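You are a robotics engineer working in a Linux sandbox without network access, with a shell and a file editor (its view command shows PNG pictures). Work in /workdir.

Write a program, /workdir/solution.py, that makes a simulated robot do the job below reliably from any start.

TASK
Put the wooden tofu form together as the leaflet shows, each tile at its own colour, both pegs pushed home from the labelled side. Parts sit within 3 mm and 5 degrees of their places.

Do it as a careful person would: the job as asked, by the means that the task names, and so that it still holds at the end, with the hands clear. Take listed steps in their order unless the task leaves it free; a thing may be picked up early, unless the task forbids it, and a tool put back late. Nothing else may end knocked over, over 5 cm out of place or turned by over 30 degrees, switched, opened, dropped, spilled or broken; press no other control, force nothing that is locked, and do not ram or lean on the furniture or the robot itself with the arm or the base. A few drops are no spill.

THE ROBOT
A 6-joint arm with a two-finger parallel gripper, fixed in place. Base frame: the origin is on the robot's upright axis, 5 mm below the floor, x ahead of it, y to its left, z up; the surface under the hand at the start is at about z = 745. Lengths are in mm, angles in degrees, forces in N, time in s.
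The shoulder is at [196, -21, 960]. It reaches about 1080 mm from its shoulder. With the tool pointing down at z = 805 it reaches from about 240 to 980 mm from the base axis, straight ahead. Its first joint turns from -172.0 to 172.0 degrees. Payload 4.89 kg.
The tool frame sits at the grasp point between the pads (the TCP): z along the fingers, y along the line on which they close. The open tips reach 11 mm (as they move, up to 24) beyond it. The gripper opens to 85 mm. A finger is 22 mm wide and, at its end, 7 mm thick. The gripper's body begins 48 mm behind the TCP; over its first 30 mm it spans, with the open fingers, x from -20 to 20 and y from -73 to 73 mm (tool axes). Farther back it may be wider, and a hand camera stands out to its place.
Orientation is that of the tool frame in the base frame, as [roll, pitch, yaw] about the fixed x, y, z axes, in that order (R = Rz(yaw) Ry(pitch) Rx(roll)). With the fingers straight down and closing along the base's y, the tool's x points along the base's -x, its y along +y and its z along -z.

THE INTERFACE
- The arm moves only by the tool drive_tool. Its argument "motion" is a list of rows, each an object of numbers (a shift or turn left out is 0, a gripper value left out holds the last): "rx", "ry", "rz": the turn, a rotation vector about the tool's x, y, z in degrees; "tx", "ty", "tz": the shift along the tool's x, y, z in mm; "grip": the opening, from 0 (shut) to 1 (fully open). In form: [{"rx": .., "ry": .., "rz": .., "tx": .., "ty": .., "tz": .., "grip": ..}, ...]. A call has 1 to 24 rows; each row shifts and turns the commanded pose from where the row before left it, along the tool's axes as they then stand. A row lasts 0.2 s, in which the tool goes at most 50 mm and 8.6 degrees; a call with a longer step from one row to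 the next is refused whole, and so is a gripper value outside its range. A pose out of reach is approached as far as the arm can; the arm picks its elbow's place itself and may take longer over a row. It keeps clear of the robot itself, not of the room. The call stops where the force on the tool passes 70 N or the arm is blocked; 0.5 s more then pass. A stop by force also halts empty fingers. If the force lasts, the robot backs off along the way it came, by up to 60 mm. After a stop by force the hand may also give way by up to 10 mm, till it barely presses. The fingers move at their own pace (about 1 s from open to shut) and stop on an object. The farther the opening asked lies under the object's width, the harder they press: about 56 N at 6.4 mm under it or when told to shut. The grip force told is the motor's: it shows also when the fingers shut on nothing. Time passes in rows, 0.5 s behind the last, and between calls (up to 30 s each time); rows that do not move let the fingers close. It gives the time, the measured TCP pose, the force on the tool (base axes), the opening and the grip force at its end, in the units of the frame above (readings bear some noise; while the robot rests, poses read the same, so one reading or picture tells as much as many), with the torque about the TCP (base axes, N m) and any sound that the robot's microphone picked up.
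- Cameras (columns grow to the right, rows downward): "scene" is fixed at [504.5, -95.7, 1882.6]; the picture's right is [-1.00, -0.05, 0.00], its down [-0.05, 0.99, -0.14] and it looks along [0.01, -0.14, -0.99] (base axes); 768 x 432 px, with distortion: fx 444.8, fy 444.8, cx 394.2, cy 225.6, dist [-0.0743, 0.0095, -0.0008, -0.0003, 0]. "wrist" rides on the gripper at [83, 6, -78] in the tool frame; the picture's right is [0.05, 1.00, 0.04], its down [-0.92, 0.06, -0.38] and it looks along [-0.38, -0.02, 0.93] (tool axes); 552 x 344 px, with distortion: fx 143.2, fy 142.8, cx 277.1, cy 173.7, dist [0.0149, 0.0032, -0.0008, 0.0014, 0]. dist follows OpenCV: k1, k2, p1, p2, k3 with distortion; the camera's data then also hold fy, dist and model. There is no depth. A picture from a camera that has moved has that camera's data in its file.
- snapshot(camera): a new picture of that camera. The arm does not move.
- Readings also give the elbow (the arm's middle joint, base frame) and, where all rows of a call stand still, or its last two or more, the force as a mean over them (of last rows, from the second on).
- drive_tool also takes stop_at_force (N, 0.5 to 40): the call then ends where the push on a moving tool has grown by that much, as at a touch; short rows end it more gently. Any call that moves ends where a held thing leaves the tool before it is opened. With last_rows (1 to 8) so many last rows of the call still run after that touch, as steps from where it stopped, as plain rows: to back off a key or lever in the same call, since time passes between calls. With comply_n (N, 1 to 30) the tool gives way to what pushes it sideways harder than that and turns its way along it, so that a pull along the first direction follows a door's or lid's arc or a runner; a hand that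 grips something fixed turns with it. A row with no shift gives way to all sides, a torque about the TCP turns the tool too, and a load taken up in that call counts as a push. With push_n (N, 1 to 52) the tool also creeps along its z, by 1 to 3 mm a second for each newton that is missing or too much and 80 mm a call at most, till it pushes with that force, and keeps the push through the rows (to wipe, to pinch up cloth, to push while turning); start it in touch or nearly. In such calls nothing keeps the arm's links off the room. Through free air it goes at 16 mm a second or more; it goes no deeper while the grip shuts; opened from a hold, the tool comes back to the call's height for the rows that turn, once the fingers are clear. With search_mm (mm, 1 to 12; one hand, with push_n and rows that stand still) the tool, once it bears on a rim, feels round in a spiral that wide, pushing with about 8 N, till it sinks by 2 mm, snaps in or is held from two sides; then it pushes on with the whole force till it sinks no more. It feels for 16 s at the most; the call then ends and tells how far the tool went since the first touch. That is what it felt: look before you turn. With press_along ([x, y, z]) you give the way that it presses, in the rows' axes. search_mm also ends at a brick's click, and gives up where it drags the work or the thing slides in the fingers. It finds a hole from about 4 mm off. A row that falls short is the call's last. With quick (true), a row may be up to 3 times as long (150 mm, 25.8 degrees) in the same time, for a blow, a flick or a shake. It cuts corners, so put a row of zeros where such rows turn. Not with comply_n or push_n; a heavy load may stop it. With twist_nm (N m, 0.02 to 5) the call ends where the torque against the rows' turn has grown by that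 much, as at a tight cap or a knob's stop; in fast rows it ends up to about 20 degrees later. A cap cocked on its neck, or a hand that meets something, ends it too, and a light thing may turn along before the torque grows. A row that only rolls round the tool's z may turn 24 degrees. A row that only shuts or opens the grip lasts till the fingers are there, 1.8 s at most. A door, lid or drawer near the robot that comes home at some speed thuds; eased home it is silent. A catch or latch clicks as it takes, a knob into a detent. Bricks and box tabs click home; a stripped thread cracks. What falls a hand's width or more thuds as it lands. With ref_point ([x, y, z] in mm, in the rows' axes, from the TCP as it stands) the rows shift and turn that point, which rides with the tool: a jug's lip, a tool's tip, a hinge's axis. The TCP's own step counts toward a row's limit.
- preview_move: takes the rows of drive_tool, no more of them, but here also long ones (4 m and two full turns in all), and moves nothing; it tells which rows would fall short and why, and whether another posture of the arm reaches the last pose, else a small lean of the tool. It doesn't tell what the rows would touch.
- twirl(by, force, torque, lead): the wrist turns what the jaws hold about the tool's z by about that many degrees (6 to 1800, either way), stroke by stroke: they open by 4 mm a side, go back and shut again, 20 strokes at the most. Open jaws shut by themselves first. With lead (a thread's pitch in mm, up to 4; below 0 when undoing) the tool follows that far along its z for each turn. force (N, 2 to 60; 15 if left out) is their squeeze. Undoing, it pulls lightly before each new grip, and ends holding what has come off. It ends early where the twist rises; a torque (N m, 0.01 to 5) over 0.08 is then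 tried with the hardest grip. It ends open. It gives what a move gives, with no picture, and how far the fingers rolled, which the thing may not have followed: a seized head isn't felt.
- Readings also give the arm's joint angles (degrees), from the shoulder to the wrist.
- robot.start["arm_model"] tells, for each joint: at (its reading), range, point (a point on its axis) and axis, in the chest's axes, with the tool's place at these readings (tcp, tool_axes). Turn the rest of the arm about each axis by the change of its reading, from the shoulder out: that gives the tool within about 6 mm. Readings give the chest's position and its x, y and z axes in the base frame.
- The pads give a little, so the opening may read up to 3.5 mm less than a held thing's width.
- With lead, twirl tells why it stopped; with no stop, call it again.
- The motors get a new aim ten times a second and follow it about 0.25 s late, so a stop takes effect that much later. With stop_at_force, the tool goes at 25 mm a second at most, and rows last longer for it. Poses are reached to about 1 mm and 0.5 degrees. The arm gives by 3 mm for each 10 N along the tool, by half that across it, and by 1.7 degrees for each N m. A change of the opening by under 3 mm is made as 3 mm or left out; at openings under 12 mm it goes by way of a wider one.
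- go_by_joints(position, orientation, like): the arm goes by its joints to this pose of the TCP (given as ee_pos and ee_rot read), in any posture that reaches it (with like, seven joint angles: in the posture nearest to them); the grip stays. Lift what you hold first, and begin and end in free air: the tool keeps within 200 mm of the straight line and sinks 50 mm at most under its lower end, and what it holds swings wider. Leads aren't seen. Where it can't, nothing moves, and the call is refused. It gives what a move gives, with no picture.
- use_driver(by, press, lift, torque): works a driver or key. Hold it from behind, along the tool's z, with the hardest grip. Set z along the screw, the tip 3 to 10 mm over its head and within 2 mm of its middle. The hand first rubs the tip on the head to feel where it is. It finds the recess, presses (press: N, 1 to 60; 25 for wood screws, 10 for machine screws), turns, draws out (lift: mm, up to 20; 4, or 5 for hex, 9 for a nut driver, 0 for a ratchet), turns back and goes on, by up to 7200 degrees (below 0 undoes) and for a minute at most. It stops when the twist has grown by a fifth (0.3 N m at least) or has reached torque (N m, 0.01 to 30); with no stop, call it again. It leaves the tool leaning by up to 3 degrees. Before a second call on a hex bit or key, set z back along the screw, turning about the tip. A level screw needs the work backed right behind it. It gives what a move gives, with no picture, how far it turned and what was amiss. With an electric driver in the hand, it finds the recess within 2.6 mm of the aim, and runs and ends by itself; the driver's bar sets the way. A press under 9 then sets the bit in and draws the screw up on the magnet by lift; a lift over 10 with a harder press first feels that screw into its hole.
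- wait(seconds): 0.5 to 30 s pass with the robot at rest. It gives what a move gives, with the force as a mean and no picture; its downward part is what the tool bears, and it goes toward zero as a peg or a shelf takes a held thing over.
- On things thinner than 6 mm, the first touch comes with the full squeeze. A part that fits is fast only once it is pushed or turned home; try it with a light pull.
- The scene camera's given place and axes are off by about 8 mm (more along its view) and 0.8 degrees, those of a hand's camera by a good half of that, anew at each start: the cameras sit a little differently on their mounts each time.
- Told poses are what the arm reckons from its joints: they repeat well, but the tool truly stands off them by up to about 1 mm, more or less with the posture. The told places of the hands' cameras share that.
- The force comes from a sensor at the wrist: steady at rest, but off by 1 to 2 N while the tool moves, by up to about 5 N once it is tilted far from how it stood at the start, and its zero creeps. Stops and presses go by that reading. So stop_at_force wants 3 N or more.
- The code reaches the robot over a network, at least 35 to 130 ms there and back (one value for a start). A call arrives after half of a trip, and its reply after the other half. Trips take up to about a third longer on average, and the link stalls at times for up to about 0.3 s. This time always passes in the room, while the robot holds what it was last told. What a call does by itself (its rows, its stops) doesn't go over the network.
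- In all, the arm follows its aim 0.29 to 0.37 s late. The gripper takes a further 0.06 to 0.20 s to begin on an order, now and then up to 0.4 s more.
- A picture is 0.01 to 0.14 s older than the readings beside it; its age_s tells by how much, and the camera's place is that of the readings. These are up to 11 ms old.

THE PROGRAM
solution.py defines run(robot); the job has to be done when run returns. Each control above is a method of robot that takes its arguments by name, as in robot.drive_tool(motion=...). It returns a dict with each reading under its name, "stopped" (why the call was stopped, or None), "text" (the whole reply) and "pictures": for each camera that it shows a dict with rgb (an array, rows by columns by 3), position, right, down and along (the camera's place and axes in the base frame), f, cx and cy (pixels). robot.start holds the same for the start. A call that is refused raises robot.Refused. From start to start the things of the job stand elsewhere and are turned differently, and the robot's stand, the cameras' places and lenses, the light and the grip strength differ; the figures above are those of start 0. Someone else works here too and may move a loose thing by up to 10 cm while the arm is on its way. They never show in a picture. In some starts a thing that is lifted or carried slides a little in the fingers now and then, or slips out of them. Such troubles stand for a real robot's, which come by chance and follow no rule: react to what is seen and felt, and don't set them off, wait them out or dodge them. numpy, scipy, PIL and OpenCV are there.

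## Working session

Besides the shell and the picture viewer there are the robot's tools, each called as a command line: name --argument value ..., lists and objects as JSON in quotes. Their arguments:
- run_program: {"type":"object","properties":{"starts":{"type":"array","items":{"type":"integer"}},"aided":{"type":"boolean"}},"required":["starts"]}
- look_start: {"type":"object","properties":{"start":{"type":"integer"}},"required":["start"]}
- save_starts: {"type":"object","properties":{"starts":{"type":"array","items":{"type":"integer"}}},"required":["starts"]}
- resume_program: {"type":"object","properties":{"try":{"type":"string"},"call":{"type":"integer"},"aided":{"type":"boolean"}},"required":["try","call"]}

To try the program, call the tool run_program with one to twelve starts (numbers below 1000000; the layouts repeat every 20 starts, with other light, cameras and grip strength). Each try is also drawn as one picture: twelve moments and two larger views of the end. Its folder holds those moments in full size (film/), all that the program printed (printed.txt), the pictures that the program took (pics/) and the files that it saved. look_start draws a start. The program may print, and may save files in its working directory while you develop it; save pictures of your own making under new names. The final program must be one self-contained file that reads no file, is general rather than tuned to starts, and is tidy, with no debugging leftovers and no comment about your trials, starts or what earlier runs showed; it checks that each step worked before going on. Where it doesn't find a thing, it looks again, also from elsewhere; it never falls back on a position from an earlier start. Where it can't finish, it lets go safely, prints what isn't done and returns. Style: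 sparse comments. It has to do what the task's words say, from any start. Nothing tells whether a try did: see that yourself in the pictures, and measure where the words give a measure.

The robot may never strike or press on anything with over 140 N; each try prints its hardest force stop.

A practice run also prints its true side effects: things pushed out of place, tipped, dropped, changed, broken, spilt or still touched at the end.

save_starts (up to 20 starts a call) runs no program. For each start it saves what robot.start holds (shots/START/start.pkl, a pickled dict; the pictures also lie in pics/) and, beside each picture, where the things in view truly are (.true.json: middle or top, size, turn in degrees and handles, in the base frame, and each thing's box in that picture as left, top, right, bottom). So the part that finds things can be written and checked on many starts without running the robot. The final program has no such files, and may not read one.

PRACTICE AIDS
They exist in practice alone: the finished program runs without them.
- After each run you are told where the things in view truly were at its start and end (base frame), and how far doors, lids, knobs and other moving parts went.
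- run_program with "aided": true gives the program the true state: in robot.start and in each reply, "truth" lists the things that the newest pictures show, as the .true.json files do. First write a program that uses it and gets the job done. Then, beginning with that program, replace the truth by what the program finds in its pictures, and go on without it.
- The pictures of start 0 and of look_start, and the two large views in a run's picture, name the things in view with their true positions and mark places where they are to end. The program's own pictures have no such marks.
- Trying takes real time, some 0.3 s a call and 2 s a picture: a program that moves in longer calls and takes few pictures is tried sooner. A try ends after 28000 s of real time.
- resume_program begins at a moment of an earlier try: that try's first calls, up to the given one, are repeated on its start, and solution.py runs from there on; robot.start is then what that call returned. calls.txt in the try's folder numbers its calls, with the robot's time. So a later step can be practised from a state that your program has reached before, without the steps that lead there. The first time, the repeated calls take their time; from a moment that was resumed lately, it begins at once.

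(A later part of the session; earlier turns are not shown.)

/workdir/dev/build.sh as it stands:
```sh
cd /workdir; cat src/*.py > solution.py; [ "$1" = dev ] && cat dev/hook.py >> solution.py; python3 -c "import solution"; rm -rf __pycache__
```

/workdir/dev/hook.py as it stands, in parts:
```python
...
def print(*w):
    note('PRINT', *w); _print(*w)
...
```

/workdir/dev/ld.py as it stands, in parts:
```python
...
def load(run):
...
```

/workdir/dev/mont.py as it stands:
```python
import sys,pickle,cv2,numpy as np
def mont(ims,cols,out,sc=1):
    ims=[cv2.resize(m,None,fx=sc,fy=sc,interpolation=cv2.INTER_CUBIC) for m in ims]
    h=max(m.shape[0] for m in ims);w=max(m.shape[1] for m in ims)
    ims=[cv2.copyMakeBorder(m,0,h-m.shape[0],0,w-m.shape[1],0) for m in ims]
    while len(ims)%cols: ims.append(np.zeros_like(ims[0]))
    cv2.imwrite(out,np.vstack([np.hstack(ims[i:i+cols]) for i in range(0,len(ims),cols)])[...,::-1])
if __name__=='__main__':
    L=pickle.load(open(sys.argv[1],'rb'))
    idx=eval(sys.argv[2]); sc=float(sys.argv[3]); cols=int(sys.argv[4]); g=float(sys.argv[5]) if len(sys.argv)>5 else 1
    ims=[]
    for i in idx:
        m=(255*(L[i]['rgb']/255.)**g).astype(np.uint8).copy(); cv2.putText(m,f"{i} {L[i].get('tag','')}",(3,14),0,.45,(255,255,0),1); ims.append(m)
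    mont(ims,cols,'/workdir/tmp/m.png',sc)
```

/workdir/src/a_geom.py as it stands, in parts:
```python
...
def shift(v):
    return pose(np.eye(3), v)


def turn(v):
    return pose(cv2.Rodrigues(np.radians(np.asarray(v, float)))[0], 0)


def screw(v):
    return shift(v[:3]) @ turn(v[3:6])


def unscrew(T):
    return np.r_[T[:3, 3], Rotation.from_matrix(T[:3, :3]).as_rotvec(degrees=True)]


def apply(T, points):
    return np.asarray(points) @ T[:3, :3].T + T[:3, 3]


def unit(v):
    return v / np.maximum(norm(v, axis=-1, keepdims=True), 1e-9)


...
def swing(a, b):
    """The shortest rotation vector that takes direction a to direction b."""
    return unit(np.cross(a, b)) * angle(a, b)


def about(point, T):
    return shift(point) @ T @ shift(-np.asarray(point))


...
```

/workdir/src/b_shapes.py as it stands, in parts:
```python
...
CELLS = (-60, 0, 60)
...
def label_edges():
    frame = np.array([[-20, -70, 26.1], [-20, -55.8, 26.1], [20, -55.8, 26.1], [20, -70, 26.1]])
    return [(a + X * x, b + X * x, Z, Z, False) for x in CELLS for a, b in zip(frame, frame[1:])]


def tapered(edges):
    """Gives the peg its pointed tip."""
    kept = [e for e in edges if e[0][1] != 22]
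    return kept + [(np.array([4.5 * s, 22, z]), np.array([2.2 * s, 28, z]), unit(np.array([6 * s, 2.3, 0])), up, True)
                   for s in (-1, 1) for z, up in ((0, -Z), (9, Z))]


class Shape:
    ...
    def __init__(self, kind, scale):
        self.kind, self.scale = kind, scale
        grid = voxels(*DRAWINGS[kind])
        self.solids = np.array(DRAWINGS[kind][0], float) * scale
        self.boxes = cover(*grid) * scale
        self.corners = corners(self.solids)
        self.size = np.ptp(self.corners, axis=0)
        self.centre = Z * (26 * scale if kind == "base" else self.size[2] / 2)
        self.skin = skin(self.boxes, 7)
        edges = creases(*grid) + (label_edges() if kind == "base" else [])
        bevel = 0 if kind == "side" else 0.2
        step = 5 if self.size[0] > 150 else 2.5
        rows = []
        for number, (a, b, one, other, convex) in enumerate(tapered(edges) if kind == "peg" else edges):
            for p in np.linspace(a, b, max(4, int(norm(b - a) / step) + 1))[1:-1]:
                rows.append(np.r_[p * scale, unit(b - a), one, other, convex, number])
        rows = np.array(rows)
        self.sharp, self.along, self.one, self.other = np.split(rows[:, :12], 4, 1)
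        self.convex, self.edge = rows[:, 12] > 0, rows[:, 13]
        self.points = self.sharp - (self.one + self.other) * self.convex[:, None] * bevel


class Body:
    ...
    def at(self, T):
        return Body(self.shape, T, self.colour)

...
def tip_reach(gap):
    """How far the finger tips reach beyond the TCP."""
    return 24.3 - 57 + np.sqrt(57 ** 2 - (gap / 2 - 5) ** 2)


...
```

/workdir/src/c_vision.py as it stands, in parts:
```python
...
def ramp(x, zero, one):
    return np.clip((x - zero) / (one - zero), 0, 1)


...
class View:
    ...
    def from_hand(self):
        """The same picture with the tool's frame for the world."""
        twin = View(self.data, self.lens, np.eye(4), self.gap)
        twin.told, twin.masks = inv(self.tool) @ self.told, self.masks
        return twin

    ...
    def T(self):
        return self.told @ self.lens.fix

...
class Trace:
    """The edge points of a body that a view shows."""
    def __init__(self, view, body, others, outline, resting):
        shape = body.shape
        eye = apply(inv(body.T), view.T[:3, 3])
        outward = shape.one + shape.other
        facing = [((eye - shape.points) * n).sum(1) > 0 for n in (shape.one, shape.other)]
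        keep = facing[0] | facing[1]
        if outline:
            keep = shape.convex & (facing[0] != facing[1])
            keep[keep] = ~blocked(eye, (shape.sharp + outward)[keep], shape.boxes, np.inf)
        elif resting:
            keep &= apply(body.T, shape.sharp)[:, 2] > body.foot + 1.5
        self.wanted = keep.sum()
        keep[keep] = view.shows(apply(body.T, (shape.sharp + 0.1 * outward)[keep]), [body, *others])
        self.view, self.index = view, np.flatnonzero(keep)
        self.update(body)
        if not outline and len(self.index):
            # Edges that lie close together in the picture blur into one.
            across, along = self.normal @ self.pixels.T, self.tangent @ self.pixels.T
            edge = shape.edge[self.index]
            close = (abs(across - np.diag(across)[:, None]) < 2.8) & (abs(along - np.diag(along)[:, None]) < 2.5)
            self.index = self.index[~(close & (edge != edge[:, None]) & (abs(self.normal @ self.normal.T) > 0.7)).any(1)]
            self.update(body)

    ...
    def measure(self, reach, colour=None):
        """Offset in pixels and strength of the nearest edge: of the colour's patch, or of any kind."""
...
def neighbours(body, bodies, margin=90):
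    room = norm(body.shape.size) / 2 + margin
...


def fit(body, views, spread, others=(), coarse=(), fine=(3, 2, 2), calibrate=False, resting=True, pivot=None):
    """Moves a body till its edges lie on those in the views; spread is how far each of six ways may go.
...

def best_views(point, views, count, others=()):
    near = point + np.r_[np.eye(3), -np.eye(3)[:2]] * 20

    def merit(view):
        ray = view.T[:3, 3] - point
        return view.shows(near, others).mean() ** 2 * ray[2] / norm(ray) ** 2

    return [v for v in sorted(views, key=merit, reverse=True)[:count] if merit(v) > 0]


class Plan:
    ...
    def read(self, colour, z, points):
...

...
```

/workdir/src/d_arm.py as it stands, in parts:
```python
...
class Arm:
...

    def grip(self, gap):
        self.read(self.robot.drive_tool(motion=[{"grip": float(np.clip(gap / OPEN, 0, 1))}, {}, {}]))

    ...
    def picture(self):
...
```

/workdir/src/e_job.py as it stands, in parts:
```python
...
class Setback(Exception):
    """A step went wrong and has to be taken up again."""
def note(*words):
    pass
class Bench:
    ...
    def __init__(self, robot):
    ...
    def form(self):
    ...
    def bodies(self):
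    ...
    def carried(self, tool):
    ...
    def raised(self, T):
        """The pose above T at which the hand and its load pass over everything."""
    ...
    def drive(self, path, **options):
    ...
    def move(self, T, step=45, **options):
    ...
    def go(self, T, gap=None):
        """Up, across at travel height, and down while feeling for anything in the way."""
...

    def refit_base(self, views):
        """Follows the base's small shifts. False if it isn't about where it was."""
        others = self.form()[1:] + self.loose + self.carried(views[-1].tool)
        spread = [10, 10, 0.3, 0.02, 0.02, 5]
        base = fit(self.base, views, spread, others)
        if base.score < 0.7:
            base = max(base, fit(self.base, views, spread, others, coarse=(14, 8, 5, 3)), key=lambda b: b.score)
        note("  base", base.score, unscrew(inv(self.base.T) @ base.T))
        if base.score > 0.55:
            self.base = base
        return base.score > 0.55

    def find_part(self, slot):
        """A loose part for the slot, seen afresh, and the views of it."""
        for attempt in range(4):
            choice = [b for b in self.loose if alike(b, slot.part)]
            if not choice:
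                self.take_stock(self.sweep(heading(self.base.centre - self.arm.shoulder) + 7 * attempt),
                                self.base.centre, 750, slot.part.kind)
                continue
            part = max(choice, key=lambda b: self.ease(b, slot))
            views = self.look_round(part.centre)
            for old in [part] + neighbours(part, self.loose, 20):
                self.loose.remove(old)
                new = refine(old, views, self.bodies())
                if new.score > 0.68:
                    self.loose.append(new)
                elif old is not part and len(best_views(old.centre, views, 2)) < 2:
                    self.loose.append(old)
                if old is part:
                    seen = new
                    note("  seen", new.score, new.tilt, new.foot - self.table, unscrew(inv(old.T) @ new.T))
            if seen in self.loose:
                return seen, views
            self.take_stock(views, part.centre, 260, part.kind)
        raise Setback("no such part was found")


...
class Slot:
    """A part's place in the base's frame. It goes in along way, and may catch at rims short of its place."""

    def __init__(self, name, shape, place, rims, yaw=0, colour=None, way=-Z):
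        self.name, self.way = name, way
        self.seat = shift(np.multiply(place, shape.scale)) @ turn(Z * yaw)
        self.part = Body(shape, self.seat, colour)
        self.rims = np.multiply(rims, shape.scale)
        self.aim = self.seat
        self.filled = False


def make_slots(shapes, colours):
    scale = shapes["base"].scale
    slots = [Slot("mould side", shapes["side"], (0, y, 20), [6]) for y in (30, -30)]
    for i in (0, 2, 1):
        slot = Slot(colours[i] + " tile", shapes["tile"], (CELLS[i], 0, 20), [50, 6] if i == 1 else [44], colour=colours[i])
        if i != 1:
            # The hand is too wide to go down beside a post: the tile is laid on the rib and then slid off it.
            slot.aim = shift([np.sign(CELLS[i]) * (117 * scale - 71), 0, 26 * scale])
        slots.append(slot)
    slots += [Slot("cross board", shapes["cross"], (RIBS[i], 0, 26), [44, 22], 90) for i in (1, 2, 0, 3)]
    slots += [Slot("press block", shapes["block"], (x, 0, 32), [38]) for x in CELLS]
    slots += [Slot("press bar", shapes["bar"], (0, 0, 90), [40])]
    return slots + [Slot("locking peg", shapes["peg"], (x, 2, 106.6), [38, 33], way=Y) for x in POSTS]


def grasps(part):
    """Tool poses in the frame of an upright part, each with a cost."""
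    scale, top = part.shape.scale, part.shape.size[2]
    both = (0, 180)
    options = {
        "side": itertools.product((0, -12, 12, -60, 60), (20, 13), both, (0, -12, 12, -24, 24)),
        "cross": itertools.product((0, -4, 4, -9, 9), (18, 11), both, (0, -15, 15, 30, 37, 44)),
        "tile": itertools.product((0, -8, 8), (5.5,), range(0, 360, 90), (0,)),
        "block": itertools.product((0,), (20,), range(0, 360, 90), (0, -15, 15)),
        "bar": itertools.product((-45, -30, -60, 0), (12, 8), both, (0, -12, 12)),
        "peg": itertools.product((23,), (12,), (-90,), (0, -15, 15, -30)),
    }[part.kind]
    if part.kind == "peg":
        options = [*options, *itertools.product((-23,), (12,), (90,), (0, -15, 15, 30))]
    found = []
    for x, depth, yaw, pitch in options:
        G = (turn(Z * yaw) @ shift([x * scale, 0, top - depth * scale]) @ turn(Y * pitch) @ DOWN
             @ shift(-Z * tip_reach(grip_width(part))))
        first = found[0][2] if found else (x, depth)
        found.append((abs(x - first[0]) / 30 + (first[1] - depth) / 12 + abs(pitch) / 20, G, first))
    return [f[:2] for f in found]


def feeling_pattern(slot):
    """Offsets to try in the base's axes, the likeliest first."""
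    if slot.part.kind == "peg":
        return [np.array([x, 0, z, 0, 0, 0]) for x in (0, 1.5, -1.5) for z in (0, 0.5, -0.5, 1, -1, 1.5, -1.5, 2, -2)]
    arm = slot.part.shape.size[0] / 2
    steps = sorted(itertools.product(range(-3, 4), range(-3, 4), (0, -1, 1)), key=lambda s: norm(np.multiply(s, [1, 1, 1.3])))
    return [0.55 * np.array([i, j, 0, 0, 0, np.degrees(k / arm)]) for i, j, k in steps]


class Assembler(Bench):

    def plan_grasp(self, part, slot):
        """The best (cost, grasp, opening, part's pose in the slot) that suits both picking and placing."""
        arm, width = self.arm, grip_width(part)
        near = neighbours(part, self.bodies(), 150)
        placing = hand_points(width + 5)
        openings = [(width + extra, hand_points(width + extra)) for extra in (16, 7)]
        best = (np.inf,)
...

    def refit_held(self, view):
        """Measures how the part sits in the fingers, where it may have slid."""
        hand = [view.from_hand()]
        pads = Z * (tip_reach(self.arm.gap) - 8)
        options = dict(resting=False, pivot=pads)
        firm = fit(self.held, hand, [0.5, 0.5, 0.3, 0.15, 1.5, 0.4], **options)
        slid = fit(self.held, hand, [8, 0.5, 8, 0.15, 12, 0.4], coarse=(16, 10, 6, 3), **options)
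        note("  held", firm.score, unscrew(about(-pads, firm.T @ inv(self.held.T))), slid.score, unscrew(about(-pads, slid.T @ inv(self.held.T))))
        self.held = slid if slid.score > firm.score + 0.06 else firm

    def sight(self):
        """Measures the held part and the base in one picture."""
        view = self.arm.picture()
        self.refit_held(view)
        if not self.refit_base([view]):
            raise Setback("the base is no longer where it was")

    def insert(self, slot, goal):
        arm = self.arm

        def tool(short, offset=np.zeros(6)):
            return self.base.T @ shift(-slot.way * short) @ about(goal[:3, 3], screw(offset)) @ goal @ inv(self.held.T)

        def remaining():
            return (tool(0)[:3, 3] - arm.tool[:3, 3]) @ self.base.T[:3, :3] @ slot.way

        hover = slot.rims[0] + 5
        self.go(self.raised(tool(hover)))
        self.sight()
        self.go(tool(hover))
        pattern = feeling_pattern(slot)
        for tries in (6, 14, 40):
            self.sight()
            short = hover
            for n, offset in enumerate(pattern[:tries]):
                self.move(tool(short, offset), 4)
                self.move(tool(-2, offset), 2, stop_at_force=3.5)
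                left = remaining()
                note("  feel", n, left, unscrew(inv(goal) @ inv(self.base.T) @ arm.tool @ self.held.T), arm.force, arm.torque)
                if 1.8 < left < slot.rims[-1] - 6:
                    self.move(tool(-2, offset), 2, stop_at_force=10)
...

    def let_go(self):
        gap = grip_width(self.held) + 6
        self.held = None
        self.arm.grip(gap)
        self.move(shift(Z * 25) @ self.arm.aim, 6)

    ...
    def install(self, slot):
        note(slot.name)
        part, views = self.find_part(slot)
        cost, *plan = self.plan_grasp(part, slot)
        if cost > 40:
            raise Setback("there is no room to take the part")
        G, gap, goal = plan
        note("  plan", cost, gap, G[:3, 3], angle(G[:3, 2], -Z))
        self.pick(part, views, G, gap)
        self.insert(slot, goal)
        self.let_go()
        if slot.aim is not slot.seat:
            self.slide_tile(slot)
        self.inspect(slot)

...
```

```bash
cd /workdir
python3 - <<'E'
import re
p='src/b_shapes.py';s=open(p).read()
s=s.replace('''    return [(a + X * x, b + X * x, Z, Z, False) for x in CELLS for a, b in zip(frame, frame[1:])]''','''    return [(a + X * x, b + X * x, Z, np.cross(unit(b - a), Z) - Z, False) for x in CELLS for a, b in zip(frame, frame[1:])]''')
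s=s.replace('''        step = 5 if self.size[0] > 150 else 2.5
        rows = []
        for number, (a, b, one, other, convex) in enumerate(tapered(edges) if kind == "peg" else edges):
            for p in''','''        rows = []
        for number, (a, b, one, other, convex) in enumerate(tapered(edges) if kind == "peg" else edges):
            step = 5 if norm(b - a) > 60 and self.size[0] > 150 else 2.5
            for p in''')
s=s.replace('''        self.points = self.sharp -''','''        self.painted = (self.one * self.other).sum(1) < -0.5
        self.points = self.sharp -''')
open(p,'w').write(s)
p='src/c_vision.py';s=open(p).read()
s=s.replace('''shape.boxes, np.inf)
        elif resting:''','''shape.boxes, np.inf)
            keep |= shape.painted
        elif resting:''')
s=s.replace('''def best_views(''','''def agreement(body, views, others=()):
    """How exactly all edges of a body lie on edges in the views, with each direction given its say."""
    good, count = np.zeros(3), np.zeros(3)
    for view in views:
        trace = Trace(view, body, neighbours(body, others), False, True)
        if len(trace.index):
            error, strength = trace.measure(2)
            direction = abs(body.shape.along[trace.index]).argmax(1)
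            good += np.bincount(direction, ramp(strength, 0.1, 0.5) * ramp(abs(error), 1.2, 0.3), 3)
            count += np.bincount(direction, minlength=3)
    say = count / (count + 20)
    return (good / np.maximum(count, 1)) @ say / max(say.sum(), 0.5)


def best_views(''')
open(p,'w').write(s)
E
cat > tmp/t.py <<'E'
exec(open('dev/ld.py').read().split("if __name__")[0])
V=load('008')
base=V[20].bodies[0];H=V[20].held
for v in V[20:]:
    o=v.bodies[1:]+[v.held.at(v.tool@v.held.T)];sp=[10, 10, 0.3, 0.02, 0.02, 5]
    for d in ([0,0,0,0,0,0],[4,0,0,0,0,0],[-8,3,0,0,0,1],[15,-9,0,0,0,3]):
        b0=base.at(base.T@screw(np.array(d,float)))
        a=fit(b0,[v],sp,o);b=fit(b0,[v],sp,o,coarse=(14,8,5,3))
        print('  ',[f"{x.score:.2f} {agreement(x,[v],o):.2f} {unscrew(inv(base.T)@x.T)[[0,1,2,5]]}" for x in (a,b)])
    hand=[v.from_hand()];pads=Z*(tip_reach(v.gap)-8);op=dict(resting=False,pivot=pads)
    for f in (fit(H,hand,[.5,.5,.02,.02,.02,.4],**op),fit(H,hand,[4,.5,4,.02,4,.4],fine=(5,4,3,2,2),**op),fit(H,hand,[8,.5,8,.02,12,.4],coarse=(16,10,6,3),**op)):
        print(f"{f.score:.2f} {agreement(f,hand):.2f}",unscrew(about(-pads,f.T@inv(H.T))))
E
python3 tmp/t.py; python3 dev/t1.py runs/007_start* | cut -c1-330
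```

```text
   ['0.87 0.87 [ 0.18  0.2   0.07 -0.02]', '0.87 0.87 [ 0.18  0.19  0.07 -0.02]']
   ['0.87 0.87 [ 0.18  0.2   0.07 -0.02]', '0.87 0.87 [ 0.18  0.2   0.07 -0.02]']
   ['0.61 0.47 [-8.62  0.21  0.06 -0.05]', '0.87 0.87 [ 0.18  0.19  0.06 -0.02]']
   ['0.11 0.22 [ 15.22 -10.75  -0.03   2.72]', '0.62 0.43 [10.37  0.19  0.11 -0.04]']
0.92 0.66 [-0.    0.08 -0.    0.    0.   -0.1 ]
0.92 0.70 [-0.05  0.15 -0.88  0.   -0.46 -0.12]
0.92 0.75 [-0.05  0.15 -0.95  0.   -0.52 -0.12]
   ['0.83 0.81 [ 0.29 -0.04  0.25 -0.15]', '0.83 0.80 [ 0.29 -0.04  0.25 -0.15]']
   ['0.68 0.47 [ 4.32 -0.04  0.24 -0.14]', '0.83 0.81 [ 0.29 -0.04  0.26 -0.15]']
   ['0.50 0.36 [-9.1   0.53 -0.12  0.42]', '0.83 0.81 [ 0.29 -0.04  0.25 -0.15]']
   ['0.08 0.10 [ 15.07 -10.9   -0.02   2.53]', '0.08 0.12 [13.93 -4.3   0.01  8.65]']
0.82 0.44 [-0.01  0.39  0.    0.   -0.   -0.01]
0.89 0.75 [-0.    0.14  2.5   0.   -0.56 -0.06]
0.90 0.72 [ 0.01  0.12  2.8   0.   -0.39 -0.05]
   ['0.83 0.83 [ 0.04 -0.4   0.39 -0.32]', '0.83 0.83 [ 0.04 -0.4   0.39 -0.32]']
   ['0.68 0.46 [ 3.92 -0.44  0.34 -0.3 ]', '0.83 0.83 [ 0.04 -0.4   0.39 -0.32]']
   ['0.41 0.28 [-9.28  0.48 -0.09  0.39]', '0.83 0.83 [ 0.04 -0.4   0.39 -0.32]']
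   ['0.08 0.10 [ 15.46 -11.58   0.03   2.02]', '0.10 0.10 [14.03 -4.26  0.01  9.46]']
0.79 0.43 [-0.02  0.42  0.    0.   -0.    0.01]
0.88 0.73 [-0.01  0.16  2.24  0.   -0.87 -0.04]
0.88 0.74 [-0.    0.15  2.41  0.   -0.77 -0.03]
   ['0.83 0.84 [ 0.29 -0.59  0.16 -0.33]', '0.83 0.84 [ 0.29 -0.59  0.16 -0.33]']
   ['0.68 0.47 [ 3.88 -0.59  0.18 -0.3 ]', '0.83 0.84 [ 0.29 -0.59  0.16 -0.33]']
   ['0.33 0.27 [-9.11  0.58 -0.14  0.5 ]', '0.83 0.84 [ 0.29 -0.59  0.16 -0.33]']
   ['0.06 0.12 [ 14.33 -10.94  -0.06   2.77]', '0.07 0.12 [14.6  -5.11  0.01  8.37]']
0.77 0.38 [ 0.02  0.38  0.    0.   -0.    0.08]
0.90 0.74 [-0.02  0.18  2.19  0.   -1.22 -0.04]
0.90 0.74 [-0.01  0.17  2.32  0.   -1.16 -0.04]
runs/007_start0 {'red': -3, 'dark': 21, 'light': 32, 'yellow': 49} base 2.10 <<[-3.95 -2.61  9.24] y0.1 t0/0>> 1.06 0.6
base 0.90 305.8 305.0 [ 4.98 -1.71  8.74 -0.42  0.01 -0.2 ] 1.0
   1 1 ['bar 0.95'] 1.4
   2 2 ['side 0.97', 'side 0.96 <<[1.25 1.63 0.01] y0.2 t0/0>>'] 2.0
   4 4 ['cross 0.95', 'cross 0.95', 'cross 0.91', 'cross 0.90'] 2.8
   3 3 ['block 1.00', 'block 0.97', 'block 0.95'] 3.5
   2 2 ['peg 1.00', 'peg 1.00'] 7.2
   1 1 ['tile 0.98 <<[ 0.09 -0.83 -1.36] y1.6 t14/14>>'] 7.7
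   1 1 ['tile 0.88'] 8.2
   1 1 ['tile 0.99'] 8.7
side 0.96; tile 1.00; block 1.00; tile 0.99; cross 0.99; bar 0.92; peg 1.00 <<[ 0.54  1.72 -0.84] y-0.1 t0/0>>; peg 1.00; 9.1
runs/007_start1 {'red': -5, 'dark': 12, 'light': 29, 'yellow': 44} base 1.99 <<[-1.58 -5.15 -3.75] y0.5 t0/0>> 0.94 0.4
base 0.90 268.1 270.0 [ 1.2  -1.61 -0.9  -0.2   0.36  0.28] 0.8
   1 1 ['bar 0.94'] 1.2
   2 2 ['side 0.95', 'side 0.93'] 1.6
   4 4 ['cross 0.95 <<[ 0.17  0.02 -1.95] y-0.2 t0/0>>', 'cross 0.87 <<[ 0.25 -0.61 -1.8 ] y0.3 t0/0>>', 'cross 0.81 <<[ 0.11 -1.07 -1.66] y0.3 t0/0>>', 'cross 0.79'] 2.3
   3 3 ['block 0.98', 'block 0.94 <<[ 1.13 -0.35 -2.1 ] y1.1 t0/0>>', 'block 0.93 <<[ 0.39 -0.04 -1.97] y0.7 t0/0>>'] 2.9
   2 2 ['peg 1.00 <<[ 0.79 -1.03 -1.5 ] y-0.4 t0/0>>', 'peg 0.98 <<[ 1.15  0.28 -2.23] y0.3 t0/0>>'] 6.1
   1 1 ['tile 0.99 <<[-0.66 -0.36 -3.47] y0.2 t0/0>>'] 6.5
   1 1 ['tile 0.91 <<[ 0.8  -1.17 -1.72] y-0.3 t0/0>>'] 6.9
   1 1 ['tile 0.94 <<[ 0.64  0.45 -1.78] y0.1 t0/0>>'] 7.3
side 0.97; block 1.00; cross 0.76; bar 1.00; peg 1.00; peg 0.99; 7.6
runs/007_start11 {'red': 10, 'dark': 27, 'light': 40, 'yellow': 52} base 1.77 <<[-5.52 -6.37 -1.81] y0.1 t0/0>> 0.94 0.5
base 0.91 280.1 282.0 [ 7.47 -0.11 -3.06 -0.26  0.33  0.43] 0.9
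   1 1 ['bar 0.95'] 1.2
   2 2 ['side 0.98', 'side 0.98'] 1.7
   4 4 ['cross 0.92', 'cross 0.88 <<[ 0.08 -0.09 -2.37] y-0.3 t0/0>>', 'cross 0.85 <<[ 0.54  0.13 -1.74] y-0.7 t0/0>>', 'cross 0.82'] 2.5
   3 3 ['block 1.00 <<[-1.35 -0.76 -1.51] y-0.1 t0/0>>', 'block 0.99 <<[-0.8  -0.07 -2.58] y-0.1 t0/0>>', 'block 0.95 <<[ 0.02 -0.8  -3.07] y0.1 t0/0>>'] 3.3
   1 2 ['peg 0.99 <<[-1.52 -1.19 -0.89] y-0.2 t0/0>>'] 6.6
   1 1 ['tile 0.99 <<[ 0.43 -1.03 -3.09] y0.7 t13/14>>'] 7.0
   1 1 ['tile 0.91 <<[-0.21 -0.59 -2.42] y0.0 t27/27>>'] 7.4
   1 1 ['tile 0.98 <<[ 0.18 -1.03 -2.97] y0.0 t28/29>>'] 7.8
side 0.98; tile 0.97 <<[ 0.16 -0.55 -1.95] y0.5 t13/14>>; block 1.00; tile 0.89; tile 1.00; cross 0.80; bar 0.95; peg 1.00; bar 0.88 <<[-1.05  1.41 -0.69] y-0.4 t0/0>>; 8.2
runs/007_start35 {'red': 1, 'dark': 17, 'light': 35, 'yellow': 52} base 2.04 <<[-4.57  0.43  7.07] y-0.4 t0/0>> 0.94 0.5
base 0.89 280.4 280.0 [-0.16 -0.72  5.29 -0.3   0.23  0.12] 0.8
   1 1 ['bar 0.92'] 1.2
   2 2 ['side 0.97', 'side 0.65 <<[434.8  460.74  -6.94] y9.9 t6/0>>'] 1.9
   2 4 ['cross 0.87', 'cross 0.87'] 2.6
   3 3 ['block 0.99 <<[-1.08 -1.41 -2.79] y0.2 t0/0>>', 'block 0.91', 'block 0.90'] 3.4
   2 2 ['peg 0.98', 'peg 0.95'] 6.1
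   1 1 ['tile 0.98 <<[-1.2  -0.62 -3.11] y0.4 t0/0>>'] 6.5
   1 1 ['tile 0.92'] 6.9
   1 1 ['tile 0.94'] 7.3
side 0.95; block 0.99; cross 0.95; bar 0.95; peg 0.98; peg 1.00; 7.6
```

```bash
cd /workdir && python3 - <<'E'
import re
p='src/c_vision.py';s=open(p).read()
s=s.replace('''def agreement(body, views, others=()):''','''def agreement(body, views, others=(), resting=True):''').replace('''neighbours(body, others), False, True)''','''neighbours(body, others), False, resting)''')
open(p,'w').write(s)
p='src/d_arm.py';s=open(p).read()
s=s.replace('''    def grip(self, gap):''','''    def align(self, T, point):
        """Nudges the tool till, seen from above, a point on it is where the pose T has it.

        The arm goes in steps of about 1 mm and half a degree, so the last fraction is made up by leaning.
        """
        for n in range(6):
            error = (apply(self.tool, point) - apply(T, point)) * [1, 1, 0]
            twist = unscrew(self.tool @ inv(T))[3:]
            turned = abs(twist[2]) > 0.32
            if norm(error) < 0.22 + 0.05 * n and not turned:
                break
            lean = 0.5 * unit(np.cross(Z, error))
            fine = norm(error) < 0.55 and norm((twist + lean)[:2]) < 0.85 and not turned
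            nudge = np.r_[0, 0, 0, lean] if fine else -np.r_[error * (not turned), twist * [0.4, 0.4, turned]]
            self.aim = about(T[:3, 3], screw(-nudge)) @ self.aim
            self.move(T, stop_at_force=8)

    def grip(self, gap):''')
open(p,'w').write(s)
p='src/e_job.py';s=open(p).read()
a=s.index('    def refit_base');b=s.index('    def find_part')
s=s[:a]+'''    def refit_base(self, views):
        """Follows the base's small shifts. False if it isn't about where it was."""
        others = self.form()[1:] + self.loose + self.carried(views[-1].tool)
        spread = [10, 10, 0.3, 0.02, 0.02, 5]
        fits = [fit(self.base, views, spread, others, coarse) for coarse in ((), (6, 4), (18, 12, 8, 5, 3))]
        base = max(fits, key=lambda b: agreement(b, views, others) - 0.01 * norm(b.centre - self.base.centre) ** 0.5)
        note("  base", base.score, agreement(base, views, others), unscrew(inv(self.base.T) @ base.T)[[0, 1, 2, 5]])
        if base.score > 0.55:
            self.base = base
        return base.score > 0.55

'''+s[b:]
s=s.replace('''    def __init__(self, name, shape, place, rims, yaw=0, colour=None, way=-Z):
        self.name, self.way = name, way
''','''    def __init__(self, name, shape, place, rims=(), span=0, lean=0, yaw=0, colour=None):
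        self.name, self.span, self.lean = name, span * shape.scale, lean
''')
s=s.replace('''    """A part's place in the base's frame. It goes in along way, and may catch at rims short of its place."""''','''    """A part's place in the base's frame.

    On its way down the part may catch on rims, at these heights over its place. A part with two ends,
    span apart, goes in with one of them lower by lean, so that they find their way one at a time.
    """''')
s=s.replace('(0, y, 20), [6])','(0, y, 20), [6], 210, 7)').replace('[44, 22], 90)','[44, 22], 60, 5, yaw=90)').replace('(0, 0, 90), [40])','(0, 0, 90), [40], 256, 8)').replace('(x, 2, 106.6), [38, 33], way=Y)','(x, 2, 106.2))')
a=s.index('def feeling_pattern');b=s.index('class Assembler')
s=s[:a]+'''def spiral(n):
    return turn(Z * 137.5 * n)[:3, 0] * 0.32 * np.sqrt(n)


'''+s[b:]
a=s.index('    def refit_held');b=s.index('    def let_go')
s=s[:a]+'''    def refit_held(self, view):
        """Measures how the part sits in the fingers, where it may have slid."""
        hand = [view.from_hand()]
        others = [b.at(inv(view.tool) @ b.T) for b in self.form()]
        pads = Z * (tip_reach(self.arm.gap) - 8)
        options = dict(others=others, resting=False, pivot=pads)
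        firm = fit(self.held, hand, [0.5, 0.5, 0.02, 0.02, 0.02, 0.4], **options)
        slid = [fit(self.held, hand, [8, 0.5, 8, 0.02, 12, 0.4], coarse=c, fine=(5, 4, 3, 2, 2), **options)
                for c in ((), (8, 5), (24, 16, 10, 6))]
        was = self.held
        self.held = max([firm] + slid, key=lambda b: agreement(b, hand, others, False) + 0.1 * (b is firm))
        note("  held", self.held is firm, *[w for b in [firm] + slid for w in ("|", agreement(b, hand, others, False), unscrew(about(-pads, b.T @ inv(was.T)))[[0, 1, 2, 4, 5]])])

    def sight(self):
        """Measures the held part and the base in one picture."""
        view = self.arm.picture()
        self.refit_held(view)
        if not self.refit_base([view]):
            raise Setback("the base is no longer where it was")

    def holding_at(self, T):
        """The tool pose that has the held part at a pose in the base's frame."""
        return self.base.T @ T @ inv(self.held.T)

    def short_of(self, goal, point):
        """How far a point of the held part is from its place, in the base's axes."""
        return apply(inv(self.base.T) @ self.arm.tool @ self.held.T, point) - apply(goal, point)

    def lower(self, slot, goal):
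        """Lowers the held part into its place, feeling round for the opening wherever it catches."""
        arm, rim = self.arm, slot.rims[-1]
        first = X * slot.span / 2 * np.sign(self.held.T[0, 0])

        def tool(height, offset=0):
            drop = np.clip(height - rim + 3, -slot.lean, slot.lean)
            lean = about(-first, turn(swing(first, 2 * first - Z * drop)))
            return self.holding_at(shift(Z * height + offset) @ goal @ lean)

        height = lowest = hover = slot.rims[0] + slot.lean + 5
        self.go(self.raised(tool(hover)))
        self.sight()
        self.go(tool(hover + 3))
        misses = 0
        for attempt in range(40):
            if attempt % 3 == 0:
                self.sight()
            offset = spiral(misses)
            self.move(tool(height, offset), 4, stop_at_force=8)
            arm.align(tool(height, offset), apply(self.held.T, first if height > rim + slot.lean else -first))
            note("  aligned", self.short_of(goal, first), self.short_of(goal, -first), offset[:2])
            self.drive([tool(h, offset) for h in np.arange(height, rim - 6, -1.3)], stop_at_force=3.5)
            height = self.short_of(goal, -first)[2]
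            note("  feel", attempt, self.short_of(goal, first), self.short_of(goal, -first), arm.force, arm.torque)
            if height < rim - 2.7:
                self.move(self.holding_at(shift(Z * min(4, height)) @ goal), 3, stop_at_force=8)
                self.move(self.holding_at(shift(Z * -2.5) @ goal), 1.3, stop_at_force=5)
                height = self.short_of(goal, 0 * first)[2]
                note("  seated", self.short_of(goal, first), self.short_of(goal, -first), arm.force, arm.torque)
                if height < 2.8:
                    return
            misses = 0 if height < lowest - 3 and attempt else misses + 1
            lowest = min(lowest, height)
            back = hover if attempt % 9 == 8 else max(height, rim) + 2.5
            self.drive([tool(h, offset) for h in np.linspace(height, back, int((back - height) / 3) + 2)[1:]])
            height = back
        raise Setback("the part doesn't go in")

    def push_peg(self, goal):
        """Sets the peg's tip on the bar in front of the post, and slides it through the hole."""
        arm, scale = self.arm, self.scale
        tip = Y * 28 * scale
        entry = 38 * scale

        def tool(short, height):
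            return self.holding_at(shift([0, -short, height]) @ goal)

        self.go(self.raised(tool(entry + 3, 30)))
        self.sight()
        self.go(tool(entry + 6, 8))
        for lift in (0, -0.6, 0.6, -1.2, 1.2):
            self.sight()
            self.move(tool(entry + 3, 5), 4, stop_at_force=4)
            self.move(tool(entry + 3, -6), 0.8, stop_at_force=3)
            level = self.short_of(goal, tip)[2] + lift
            note("  touch", self.short_of(goal, tip), arm.force)
            for short in (entry - 10, 0):
                self.move(tool(short, level), 1.5, stop_at_force=5)
                note("  pushed", self.short_of(goal, tip), arm.force, arm.reply["stopped"])
                self.sight()
                note("  seen", self.short_of(goal, tip))
                if -self.short_of(goal, tip)[1] > entry - 7:
                    break
            else:
                return
            self.move(tool(entry + 5, level), 3)
            self.move(tool(entry + 6, 8), 3)
        raise Setback("the peg doesn't go in")

'''+s[b:]
s=s.replace('''        self.insert(slot, goal)
''','''        if part.kind == "peg":
            self.push_peg(goal)
        else:
            self.lower(slot, goal)
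''')
open(p,'w').write(s)
E
sh dev/build.sh dev
```

```text
(no output)
```

run_program --starts '[4,0,16]' --aided true

```text
start 4: the program ran to its end; ended at 92 s after 60 calls; force stops 0; side effects: none; picture: runs/011_start4/film.png
truly, at the start (base frame, mm): mould base middle [605.0, -369.0, 812.0], turned -112.0 degrees; mould side middle [813.0, -111.0, 781.0], turned 48.0 degrees; mould side middle [777.0, -79.0, 781.0], turned 48.0 degrees; green pattern tile middle [105.0, -534.0, 755.0], turned 40.0 degrees; press block middle [479.0, -593.0, 777.0], turned -151.0 degrees; yellow pattern tile middle [308.0, -401.0, 770.0], turned 163.0 degrees; press block middle [314.0, -522.0, 784.0], turned 141.0 degrees; red pattern tile middle [241.0, -374.0, 755.0], turned 153.0 degrees; press block middle [243.0, -590.0, 784.0], turned 108.0 degrees; cross board middle [425.0, -548.0, 778.0], turned 52.0 degrees; cross board middle [403.0, -512.0, 778.0], turned 48.0 degrees; cross board middle [344.0, -642.0, 778.0], turned 48.0 degrees; cross board middle [311.0, -612.0, 778.0], turned 48.0 degrees; press bar middle [708.0, -29.0, 764.0], turned -124.0 degrees; locking peg middle [675.0, 74.0, 757.0], turned 173.0 degrees; locking peg middle [476.0, -189.0, 757.0], turned -126.0 degrees
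truly, at the end (base frame, mm): mould base middle [559.0, -345.0, 812.0], turned -111.0 degrees; mould side middle [813.0, -111.0, 781.0], turned 48.0 degrees; mould side middle [777.0, -79.0, 781.0], turned 48.0 degrees; green pattern tile middle [105.0, -534.0, 755.0], turned 40.0 degrees; press block middle [479.0, -593.0, 777.0], turned -151.0 degrees; yellow pattern tile middle [308.0, -401.0, 770.0], turned 163.0 degrees; press block middle [314.0, -522.0, 784.0], turned 141.0 degrees; red pattern tile middle [241.0, -374.0, 755.0], turned 153.0 degrees; press block middle [243.0, -590.0, 784.0], turned 108.0 degrees; cross board middle [425.0, -548.0, 778.0], turned 52.0 degrees; cross board middle [403.0, -512.0, 778.0], turned 48.0 degrees; cross board middle [344.0, -642.0, 778.0], turned 48.0 degrees; cross board middle [311.0, -612.0, 778.0], turned 48.0 degrees; press bar middle [708.0, -29.0, 764.0], turned -124.0 degrees; locking peg middle [675.0, 74.0, 757.0], turned 173.0 degrees; locking peg middle [476.0, -189.0, 757.0], turned -126.0 degrees
ere, 35 if self.held else 45)):
       ~~~~~~~~~~^^^^^^^^^^^^^^^^^^^^^^^^^^^^^^^^^^^^^^^^^^^^^^^^^^^^^^^^^^^^^^^^^^^^^^^^^^^^^
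  File "solution.py", line 855, in drive
    stopped = self.arm.follow(path, **options)
  File "solution.py", line 754, in follow
    self.read(self.robot.drive_tool(motion=rows, **options))
              ~~~~~~~~~~~~~~~~~~~~~^^^^^^^^^^^^^^^^^^^^^^^^
  File "solution.py", line 1317, in call
    o = getattr(s.r, n)(**k)
           ~~~~~~~~~~~~^^
Refused: row 1 steps farther than a row can; nothing moved

filled 0 real 61 cpu 2

start 0: the program ran to its end; ended at 1540 s after 881 calls; force stops 0; side effects: mould peg1 is still touched; picture: runs/011_start0/film.png
truly, at the start (base frame, mm): mould base middle [625.0, -291.0, 813.0], turned -141.0 degrees; mould side middle [917.0, -118.0, 779.0], turned 42.0 degrees; mould side middle [890.0, -82.0, 779.0], turned 50.0 degrees; green pattern tile middle [192.0, -476.0, 762.0], turned 160.0 degrees; press block middle [596.0, -520.0, 775.0], turned 121.0 degrees; yellow pattern tile middle [367.0, -349.0, 768.0], turned -87.0 degrees; press block middle [349.0, -462.0, 783.0], turned 152.0 degrees; red pattern tile middle [282.0, -380.0, 760.0], turned -154.0 degrees; press block middle [284.0, -548.0, 783.0], turned -144.0 degrees; cross board middle [474.0, -529.0, 776.0], turned 36.0 degrees; cross board middle [446.0, -465.0, 776.0], turned 38.0 degrees; cross board middle [377.0, -599.0, 776.0], turned 42.0 degrees; cross board middle [324.0, -575.0, 776.0], turned 42.0 degrees; press bar middle [847.0, -31.0, 761.0], turned 54.0 degrees; locking peg middle [833.0, 149.0, 754.0], turned 172.0 degrees; locking peg middle [736.0, 31.0, 754.0], turned 157.0 degrees
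truly, at the end (base frame, mm): mould base middle [626.0, -294.0, 813.0], turned -141.0 degrees; mould side middle [646.0, -318.0, 792.0], turned 39.0 degrees; mould side middle [606.0, -269.0, 792.0], turned 39.0 degrees; press block middle [675.0, -255.0, 808.0], turned 39.0 degrees; press block middle [626.0, -294.0, 808.0], turned 40.0 degrees; press block middle [577.0, -333.0, 808.0], turned 129.0 degrees; cross board middle [650.0, -274.0, 795.0], turned -51.0 degrees; cross board middle [553.0, -353.0, 795.0], turned 129.0 degrees; cross board middle [602.0, -313.0, 795.0], turned -51.0 degrees; cross board middle [699.0, -234.0, 795.0], turned -51.0 degrees; press bar middle [627.0, -294.0, 847.0], turned 39.0 degrees; locking peg middle [833.0, 149.0, 754.0], turned 172.0 degrees; locking peg middle [702.0, -175.0, 873.0], turned -141.0 degrees; mould bar board middle [858.0, -51.0, 755.0], turned -138.0 degrees; mould leaflet middle [821.0, -588.0, 877.0], turned -155.0 degrees
locking peg: the peg doesn't go in
filled 13 real 1456 cpu 33

start 16: the program ran to its end; ended at 1322 s after 691 calls; force stops 0; side effects: mould peg0 is still touched; picture: runs/011_start16/film.png
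truly, at the start (base frame, mm): mould base middle [666.0, -260.0, 807.0], turned -117.0 degrees; mould side middle [948.0, -48.0, 775.0], turned 54.0 degrees; mould side middle [908.0, -18.0, 775.0], turned 54.0 degrees; green pattern tile middle [254.0, -467.0, 748.0], turned 96.0 degrees; press block middle [300.0, -384.0, 771.0], turned 150.0 degrees; yellow pattern tile middle [409.0, -305.0, 759.0], turned 143.0 degrees; press block middle [442.0, -451.0, 779.0], turned -53.0 degrees; red pattern tile middle [360.0, -422.0, 764.0], turned -122.0 degrees; press block middle [365.0, -503.0, 779.0], turned -35.0 degrees; cross board middle [545.0, -457.0, 772.0], turned 58.0 degrees; cross board middle [508.0, -433.0, 772.0], turned 85.0 degrees; cross board middle [472.0, -574.0, 772.0], turned 58.0 degrees; cross board middle [430.0, -564.0, 772.0], turned 48.0 degrees; press bar middle [851.0, 31.0, 758.0], turned 44.0 degrees; locking peg middle [834.0, 74.0, 759.0], turned -77.0 degrees; locking peg middle [631.0, -110.0, 751.0], turned 173.0 degrees
truly, at the end (base frame, mm): mould base middle [670.0, -261.0, 807.0], turned -119.0 degrees; mould side middle [644.0, -247.0, 787.0], turned -118.0 degrees; mould side middle [696.0, -276.0, 787.0], turned -119.0 degrees; press block middle [699.0, -210.0, 802.0], turned -119.0 degrees; press block middle [641.0, -313.0, 803.0], turned 61.0 degrees; press block middle [669.0, -261.0, 803.0], turned 61.0 degrees; cross board middle [656.0, -288.0, 790.0], turned -29.0 degrees; cross board middle [684.0, -235.0, 790.0], turned 152.0 degrees; cross board middle [712.0, -183.0, 790.0], turned 152.0 degrees; cross board middle [627.0, -340.0, 790.0], turned -28.0 degrees; press bar middle [670.0, -262.0, 839.0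], turned -119.0 degrees; locking peg middle [693.0, -130.0, 864.0], turned -119.0 degrees; locking peg middle [631.0, -110.0, 751.0], turned 173.0 degrees; mould bar board middle [881.0, 2.0, 752.0], turned -126.0 degrees; mould tile board middle [429.0, -465.0, 752.0], turned -122.0 degrees
locking peg: the peg doesn't go in
filled 13 real 1109 cpu 31
```

```bash
cd /workdir
cat runs/011_start4/notes.txt | cut -c1-200 | head -12; grep -v "held True\| base \|aligned" runs/011_start0/notes.txt | sed 's/\[ /[/g; s/ \]/]/g' | cut -c1-130 | awk '/feel/{n++; next} {if(n) print "   pecks",n; n=0; print}' | grep -v "at grasp\|seen\| gap " | cut -d' ' -f2- | head -150
```

```text
31s p10 base None 1.89
53s p16 calibrated 0.45 2 273.32 757.99 [ 2.53 5.9 3.48 0.08 -0.26 0.56]
86s p27 base None 0.90
92s p27 PRINT ere, 35 if self.held else 45)): ~~~~~~~~~~^^^^^^^^^^^^^^^^^^^^^^^^^^^^^^^^^^^^^^^^^^^^^^^^^^^^^^^^^^^^^^^^^^^^^^^^^^^^^ File "solution.py", line 855, in drive stopped = self.arm.follow(p
p16 calibrated 0.90 5 304.95 744.42 [5.05 -1.11 9.38 -0.29 -0.01 -0.19]
p16 stock [('bar', (0.89)), ('side', (0.96)), ('side', (0.95)), ('cross', (0.97)), ('cross', (0.97)), ('cross', (0.95)), ('cro
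p16 mould side
p18   plan 0.20 26.52 [0. 0. 55.85] 0.00
p19   pre-grasp 0.85 [vs truth [0.97 1.72 0.15] y0.2 t0/0]
  pecks 1
p21   seated [-0.38 -0.17 0.05] [-0.38 -0.2 0.09] [-0.61 0.25 4.69] [0.11 0.03 0.]
p23   inspect 0.88 [-0.17 -0.25 0.27 0.05 -0.03 -0.07] [vs truth [0.39 0.48 0.04] y0.2 t0/0]
p23 mould side
p25   plan 0.19 26.52 [0. 0. 55.85] 0.00
p26   pre-grasp 0.95 [vs truth [0.35 0.87 0.14] y-0.1 t0/0]
  pecks 2
p28   seated [0.53 -0.36 -0.1] [0.53 -0.7 -0.06] [0.2 -0.6 0.4] [0.07 0.03 0.02]
p30   inspect 0.71 [0.17 -0.14 0.21 0.26 0.03 -0.04] [vs truth [1.19 1.11 -0.06] y0.1 t0/0]
p30 green tile
p32   plan 2.04 67.00 [0. 0. 27.32] 0.00
p33   pre-grasp 0.97 [vs truth [0.11 -0.18 0.09] y1.0 t13/14]
p34   held False | 0.73 [-0.03 0.4 0. -0. -0.] | 0.90 [-0.03 0.29 -0.29 -4.11 0.09] | 0.91 [-0.12 0.3 -0.1 -3.91 0.06] | 0.91
  pecks 1
p35   seated [-0.12 0.27 1.05] [-0.12 0.27 1.05] [0.4 -0.1 0.2] [0. 0.05 0.01]
p35   slid [-0.1 2.28 -0.4]
p37   inspect 0.96 [-0.6 -0.13 -2.67 0.2 0.19 -0.02] [vs truth [0.77 -0.63 -2.77] y0.2 t0/0]
p37 red tile
p39   plan 2.02 67.00 [0. 0. 27.32] 0.00
p40   pre-grasp 1.00 [vs truth [0.62 -0.25 -0.09] y0.3 t18/19]
p41   held False | 0.71 [0.14 0.34 0. -0. 0.01] | 0.84 [0.1 0.25 -0.46 -4.22 0.09] | 0.84 [0.11 0.25 -0.48 -4.22 0.09] | 0.84
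  pecks 1
p42   seated [0.21 0.74 1.01] [0.21 0.74 1.01] [0. -0.8 0.7] [0.09 0.04 0.01]
p42   slid [-0.34 -1.92 -0.52]
p44   inspect 0.97 [0.65 -0.4 -1.94 -0.02 0.88 -0.35] [vs truth [0.94 0.07 -1.79] y-0.1 t1/0]
p44 yellow tile
p46   plan 1.85 67.00 [0. 0. 27.32] 0.00
p47   pre-grasp 1.00 [vs truth [0.11 -0.44 -0.52] y0.2 t0/0]
p48   held False | 0.77 [0.03 0.32 0. -0. -0.06] | 0.90 [-0.6 0.34 0.05 -3.22 -0.] | 0.90 [-0.6 0.34 0.04 -3.23 0.] | 0.90 [-
  pecks 1
p49   seated [-0.42 1.94 0.97] [-0.42 1.94 0.97] [-0.2 -0.4 1.] [0.05 -0.04 0.01]
p51   inspect 0.99 [0.08 0.74 -0.94 0.18 -0.09 -0.03] [vs truth [0.92 0.38 -0.92] y0.2 t0/0]
p51 cross board
p53   plan 0.04 26.52 [0. 0. 51.64] 0.00
p54   pre-grasp 0.89 [vs truth [0.73 0.02 0.43] y-0.1 t0/0]
  pecks 1
p56   seated [-0.27 0.72 0.4] [-0.36 0.72 0.42] [0.3 0. 0.6] [0.05 0.08 0.02]
p58   inspect 0.95 [0.59 0.45 0.19 0.68 -0.08 0.24] [vs truth [0.34 0.66 0.48] y0.4 t1/0]
p58 cross board
p60   plan 0.02 26.52 [0. 0. 51.64] 0.00
p61   pre-grasp 0.95 [vs truth [0.44 -0.02 0.52] y-0.4 t0/0]
  pecks 1
p63   seated [0.44 -0.05 0.93] [0.64 -0.05 0.74] [0.5 -0.2 0.6] [0.06 0.06 0.]
p65   inspect 0.94 [0.68 -0.88 -0.2 -0.18 -0.44 -0.] [vs truth [0.69 0.12 0.16] y0.2 t0/0]
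p65 cross board
p67   plan 3.55 26.52 [16.88 0. 52.18] 44.00
p68   pre-grasp 0.93 [vs truth [0.38 -0.57 -0.01] y0.3 t0/0]
p69   held False | 0.72 [-0.11 0.43 0. -0. 0.02] | 0.95 [-4.21 0.11 2.46 6.47 -0.05] | 0.95 [-4.21 0.12 2.49 6.45 -0.05] | 0.
  pecks 25
p78   seated [0.22 1.65 21.] [0.34 1.62 19.11] [-1.5 2.1 -0.3] [0.09 -0.06 -0.04]
  pecks 1
p78   seated [0.29 -1.4 -1.01] [0.43 -1.4 -1.25] [-2.31 4.58 0.67] [0.2 -0.03 -0.2]
p80   inspect 0.93 [0.05 -0.96 0.14 -0.24 -0.49 -0.12] [vs truth [0.3 -0.17 0.36] y0.1 t0/0]
p80 cross board
p82   plan 3.52 26.52 [-16.88 0. 52.18] 44.00
p83   pre-grasp 0.77 [vs truth [0.86 -0.08 0.27] y-0.3 t0/0]
p84   held False | 0.86 [-0.17 0.36 -0. -0. 0.05] | 0.97 [-3.74 0.12 2.73 7.08 -0.05] | 0.97 [-3.75 0.12 2.73 7.09 -0.05] | 0
  pecks 30
p94   seated [-0.13 0.33 0.22] [-0.16 0.33 0.31] [-3.58 3.98 4.86] [-0.13 -0.15 -0.01]
p96   inspect 0.88 [-0.61 0.15 -0.35 0.54 -0.48 0.13] [vs truth [0.67 0.16 -0.2] y0.1 t1/0]
p96 press block
p98   plan 0.04 34.93 [0. 0. 64.08] 0.00
p99   pre-grasp 1.00 [vs truth [1.23 0.22 0.26] y-0.4 t0/0]
  pecks 1
p101   seated [0.25 -0.13 0.47] [0.25 -0.13 0.47] [-1.36 -0.42 6.27] [0.06 -0.05 0.]
p103   inspect 0.98 [1.84 0.38 -0.58 0.53 -0.99 0.41] [vs truth [0.03 0.13 0.16] y0.4 t1/0]
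p103 press block
p105   plan 0.03 34.93 [0. 0. 64.08] 0.00
p106   pre-grasp 0.98 [vs truth [0.39 -0.44 0.82] y-0.0 t0/0]
  pecks 1
p108   seated [-0.39 0. 0.41] [-0.39 0. 0.41] [0.7 -0.8 0.9] [0.1 0.11 -0.02]
p110   inspect 0.85 [-1.44 0.55 -0.52 0.63 1.37 -0.22] [vs truth [1.37 0.62 0.41] y-0.1 t1/0]
p110 press block
p112   plan 0.01 34.93 [0. 0. 64.08] 0.00
p113   pre-grasp 0.99 [vs truth [0.84 -0.15 0.78] y0.0 t0/0]
  pecks 1
p115   seated [-0.45 -0.59 0.07] [-0.45 -0.59 0.07] [-0.26 0.7 7.13] [0.05 0.07 0.]
p117   inspect 0.88 [0.58 -0.39 0.24 0.47 -0.82 -0.08] [vs truth [0.98 0.25 1.28] y-0.1 t1/0]
p117 press bar
p119   plan 0.21 53.86 [-47.32 0. 26.78] 0.00
p120   pre-grasp 0.92 [vs truth [-0.04 1.13 0.33] y0.1 t0/0]
  pecks 1
p122   seated [0.04 0.28 -0.3] [0.04 -0.15 -0.62] [0.3 -0.3 0.8] [0.05 0.06 0.01]
p124   inspect 0.90 [0.22 0.3 -0.35 -0.01 0.05 0.04] [vs truth [0.93 0.47 0.41] y0.0 t0/0]
p124 locking peg
p126   plan 1.27 32.83 [0. -24.19 30.51] 0.00
p127   pre-grasp 1.00 [vs truth [-0.05 1.16 0.23] y0.1 t0/0]
p129   touch [0.08 -43.12 -4.33] [0.4 -0.3 2.1]
p129   pushed [0.37 -39.83 -4.02] [0. -0.6 1.1] stopped in row 5: the force on the tool changed by as much as was asked; the
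p131   touch [-0.23 -42.73 -4.1] [0.2 -1.1 1.3]
p131   pushed [-0.07 -39.74 -3.9] [0.4 -0.9 1.3] stopped in row 5: the force on the tool changed by as much as was asked; th
p133   touch [-0.18 -43.28 -4.04] [0.5 -0.3 1.9]
p133   pushed [0.22 -39.63 -3.43] [0.1 -0.7 1.2] stopped in row 5: the force on the tool changed by as much as was asked; th
p135   touch [0.23 -42.9 -4.07] [0.1 -0.4 0.9]
p135   pushed [0.01 -39.87 -3.97] [0.3 -0.6 0.9] stopped in row 5: the force on the tool changed by as much as was asked; th
p137   touch [0.37 -42.99 -4.12] [0.3 -1.3 1.2]
p137   pushed [0.84 -39.75 -3.62] [0.1 -1. 0.8] stopped in row 5: the force on the tool changed by as much as was asked; the
p138 PRINT locking peg: the peg doesn't go in
```

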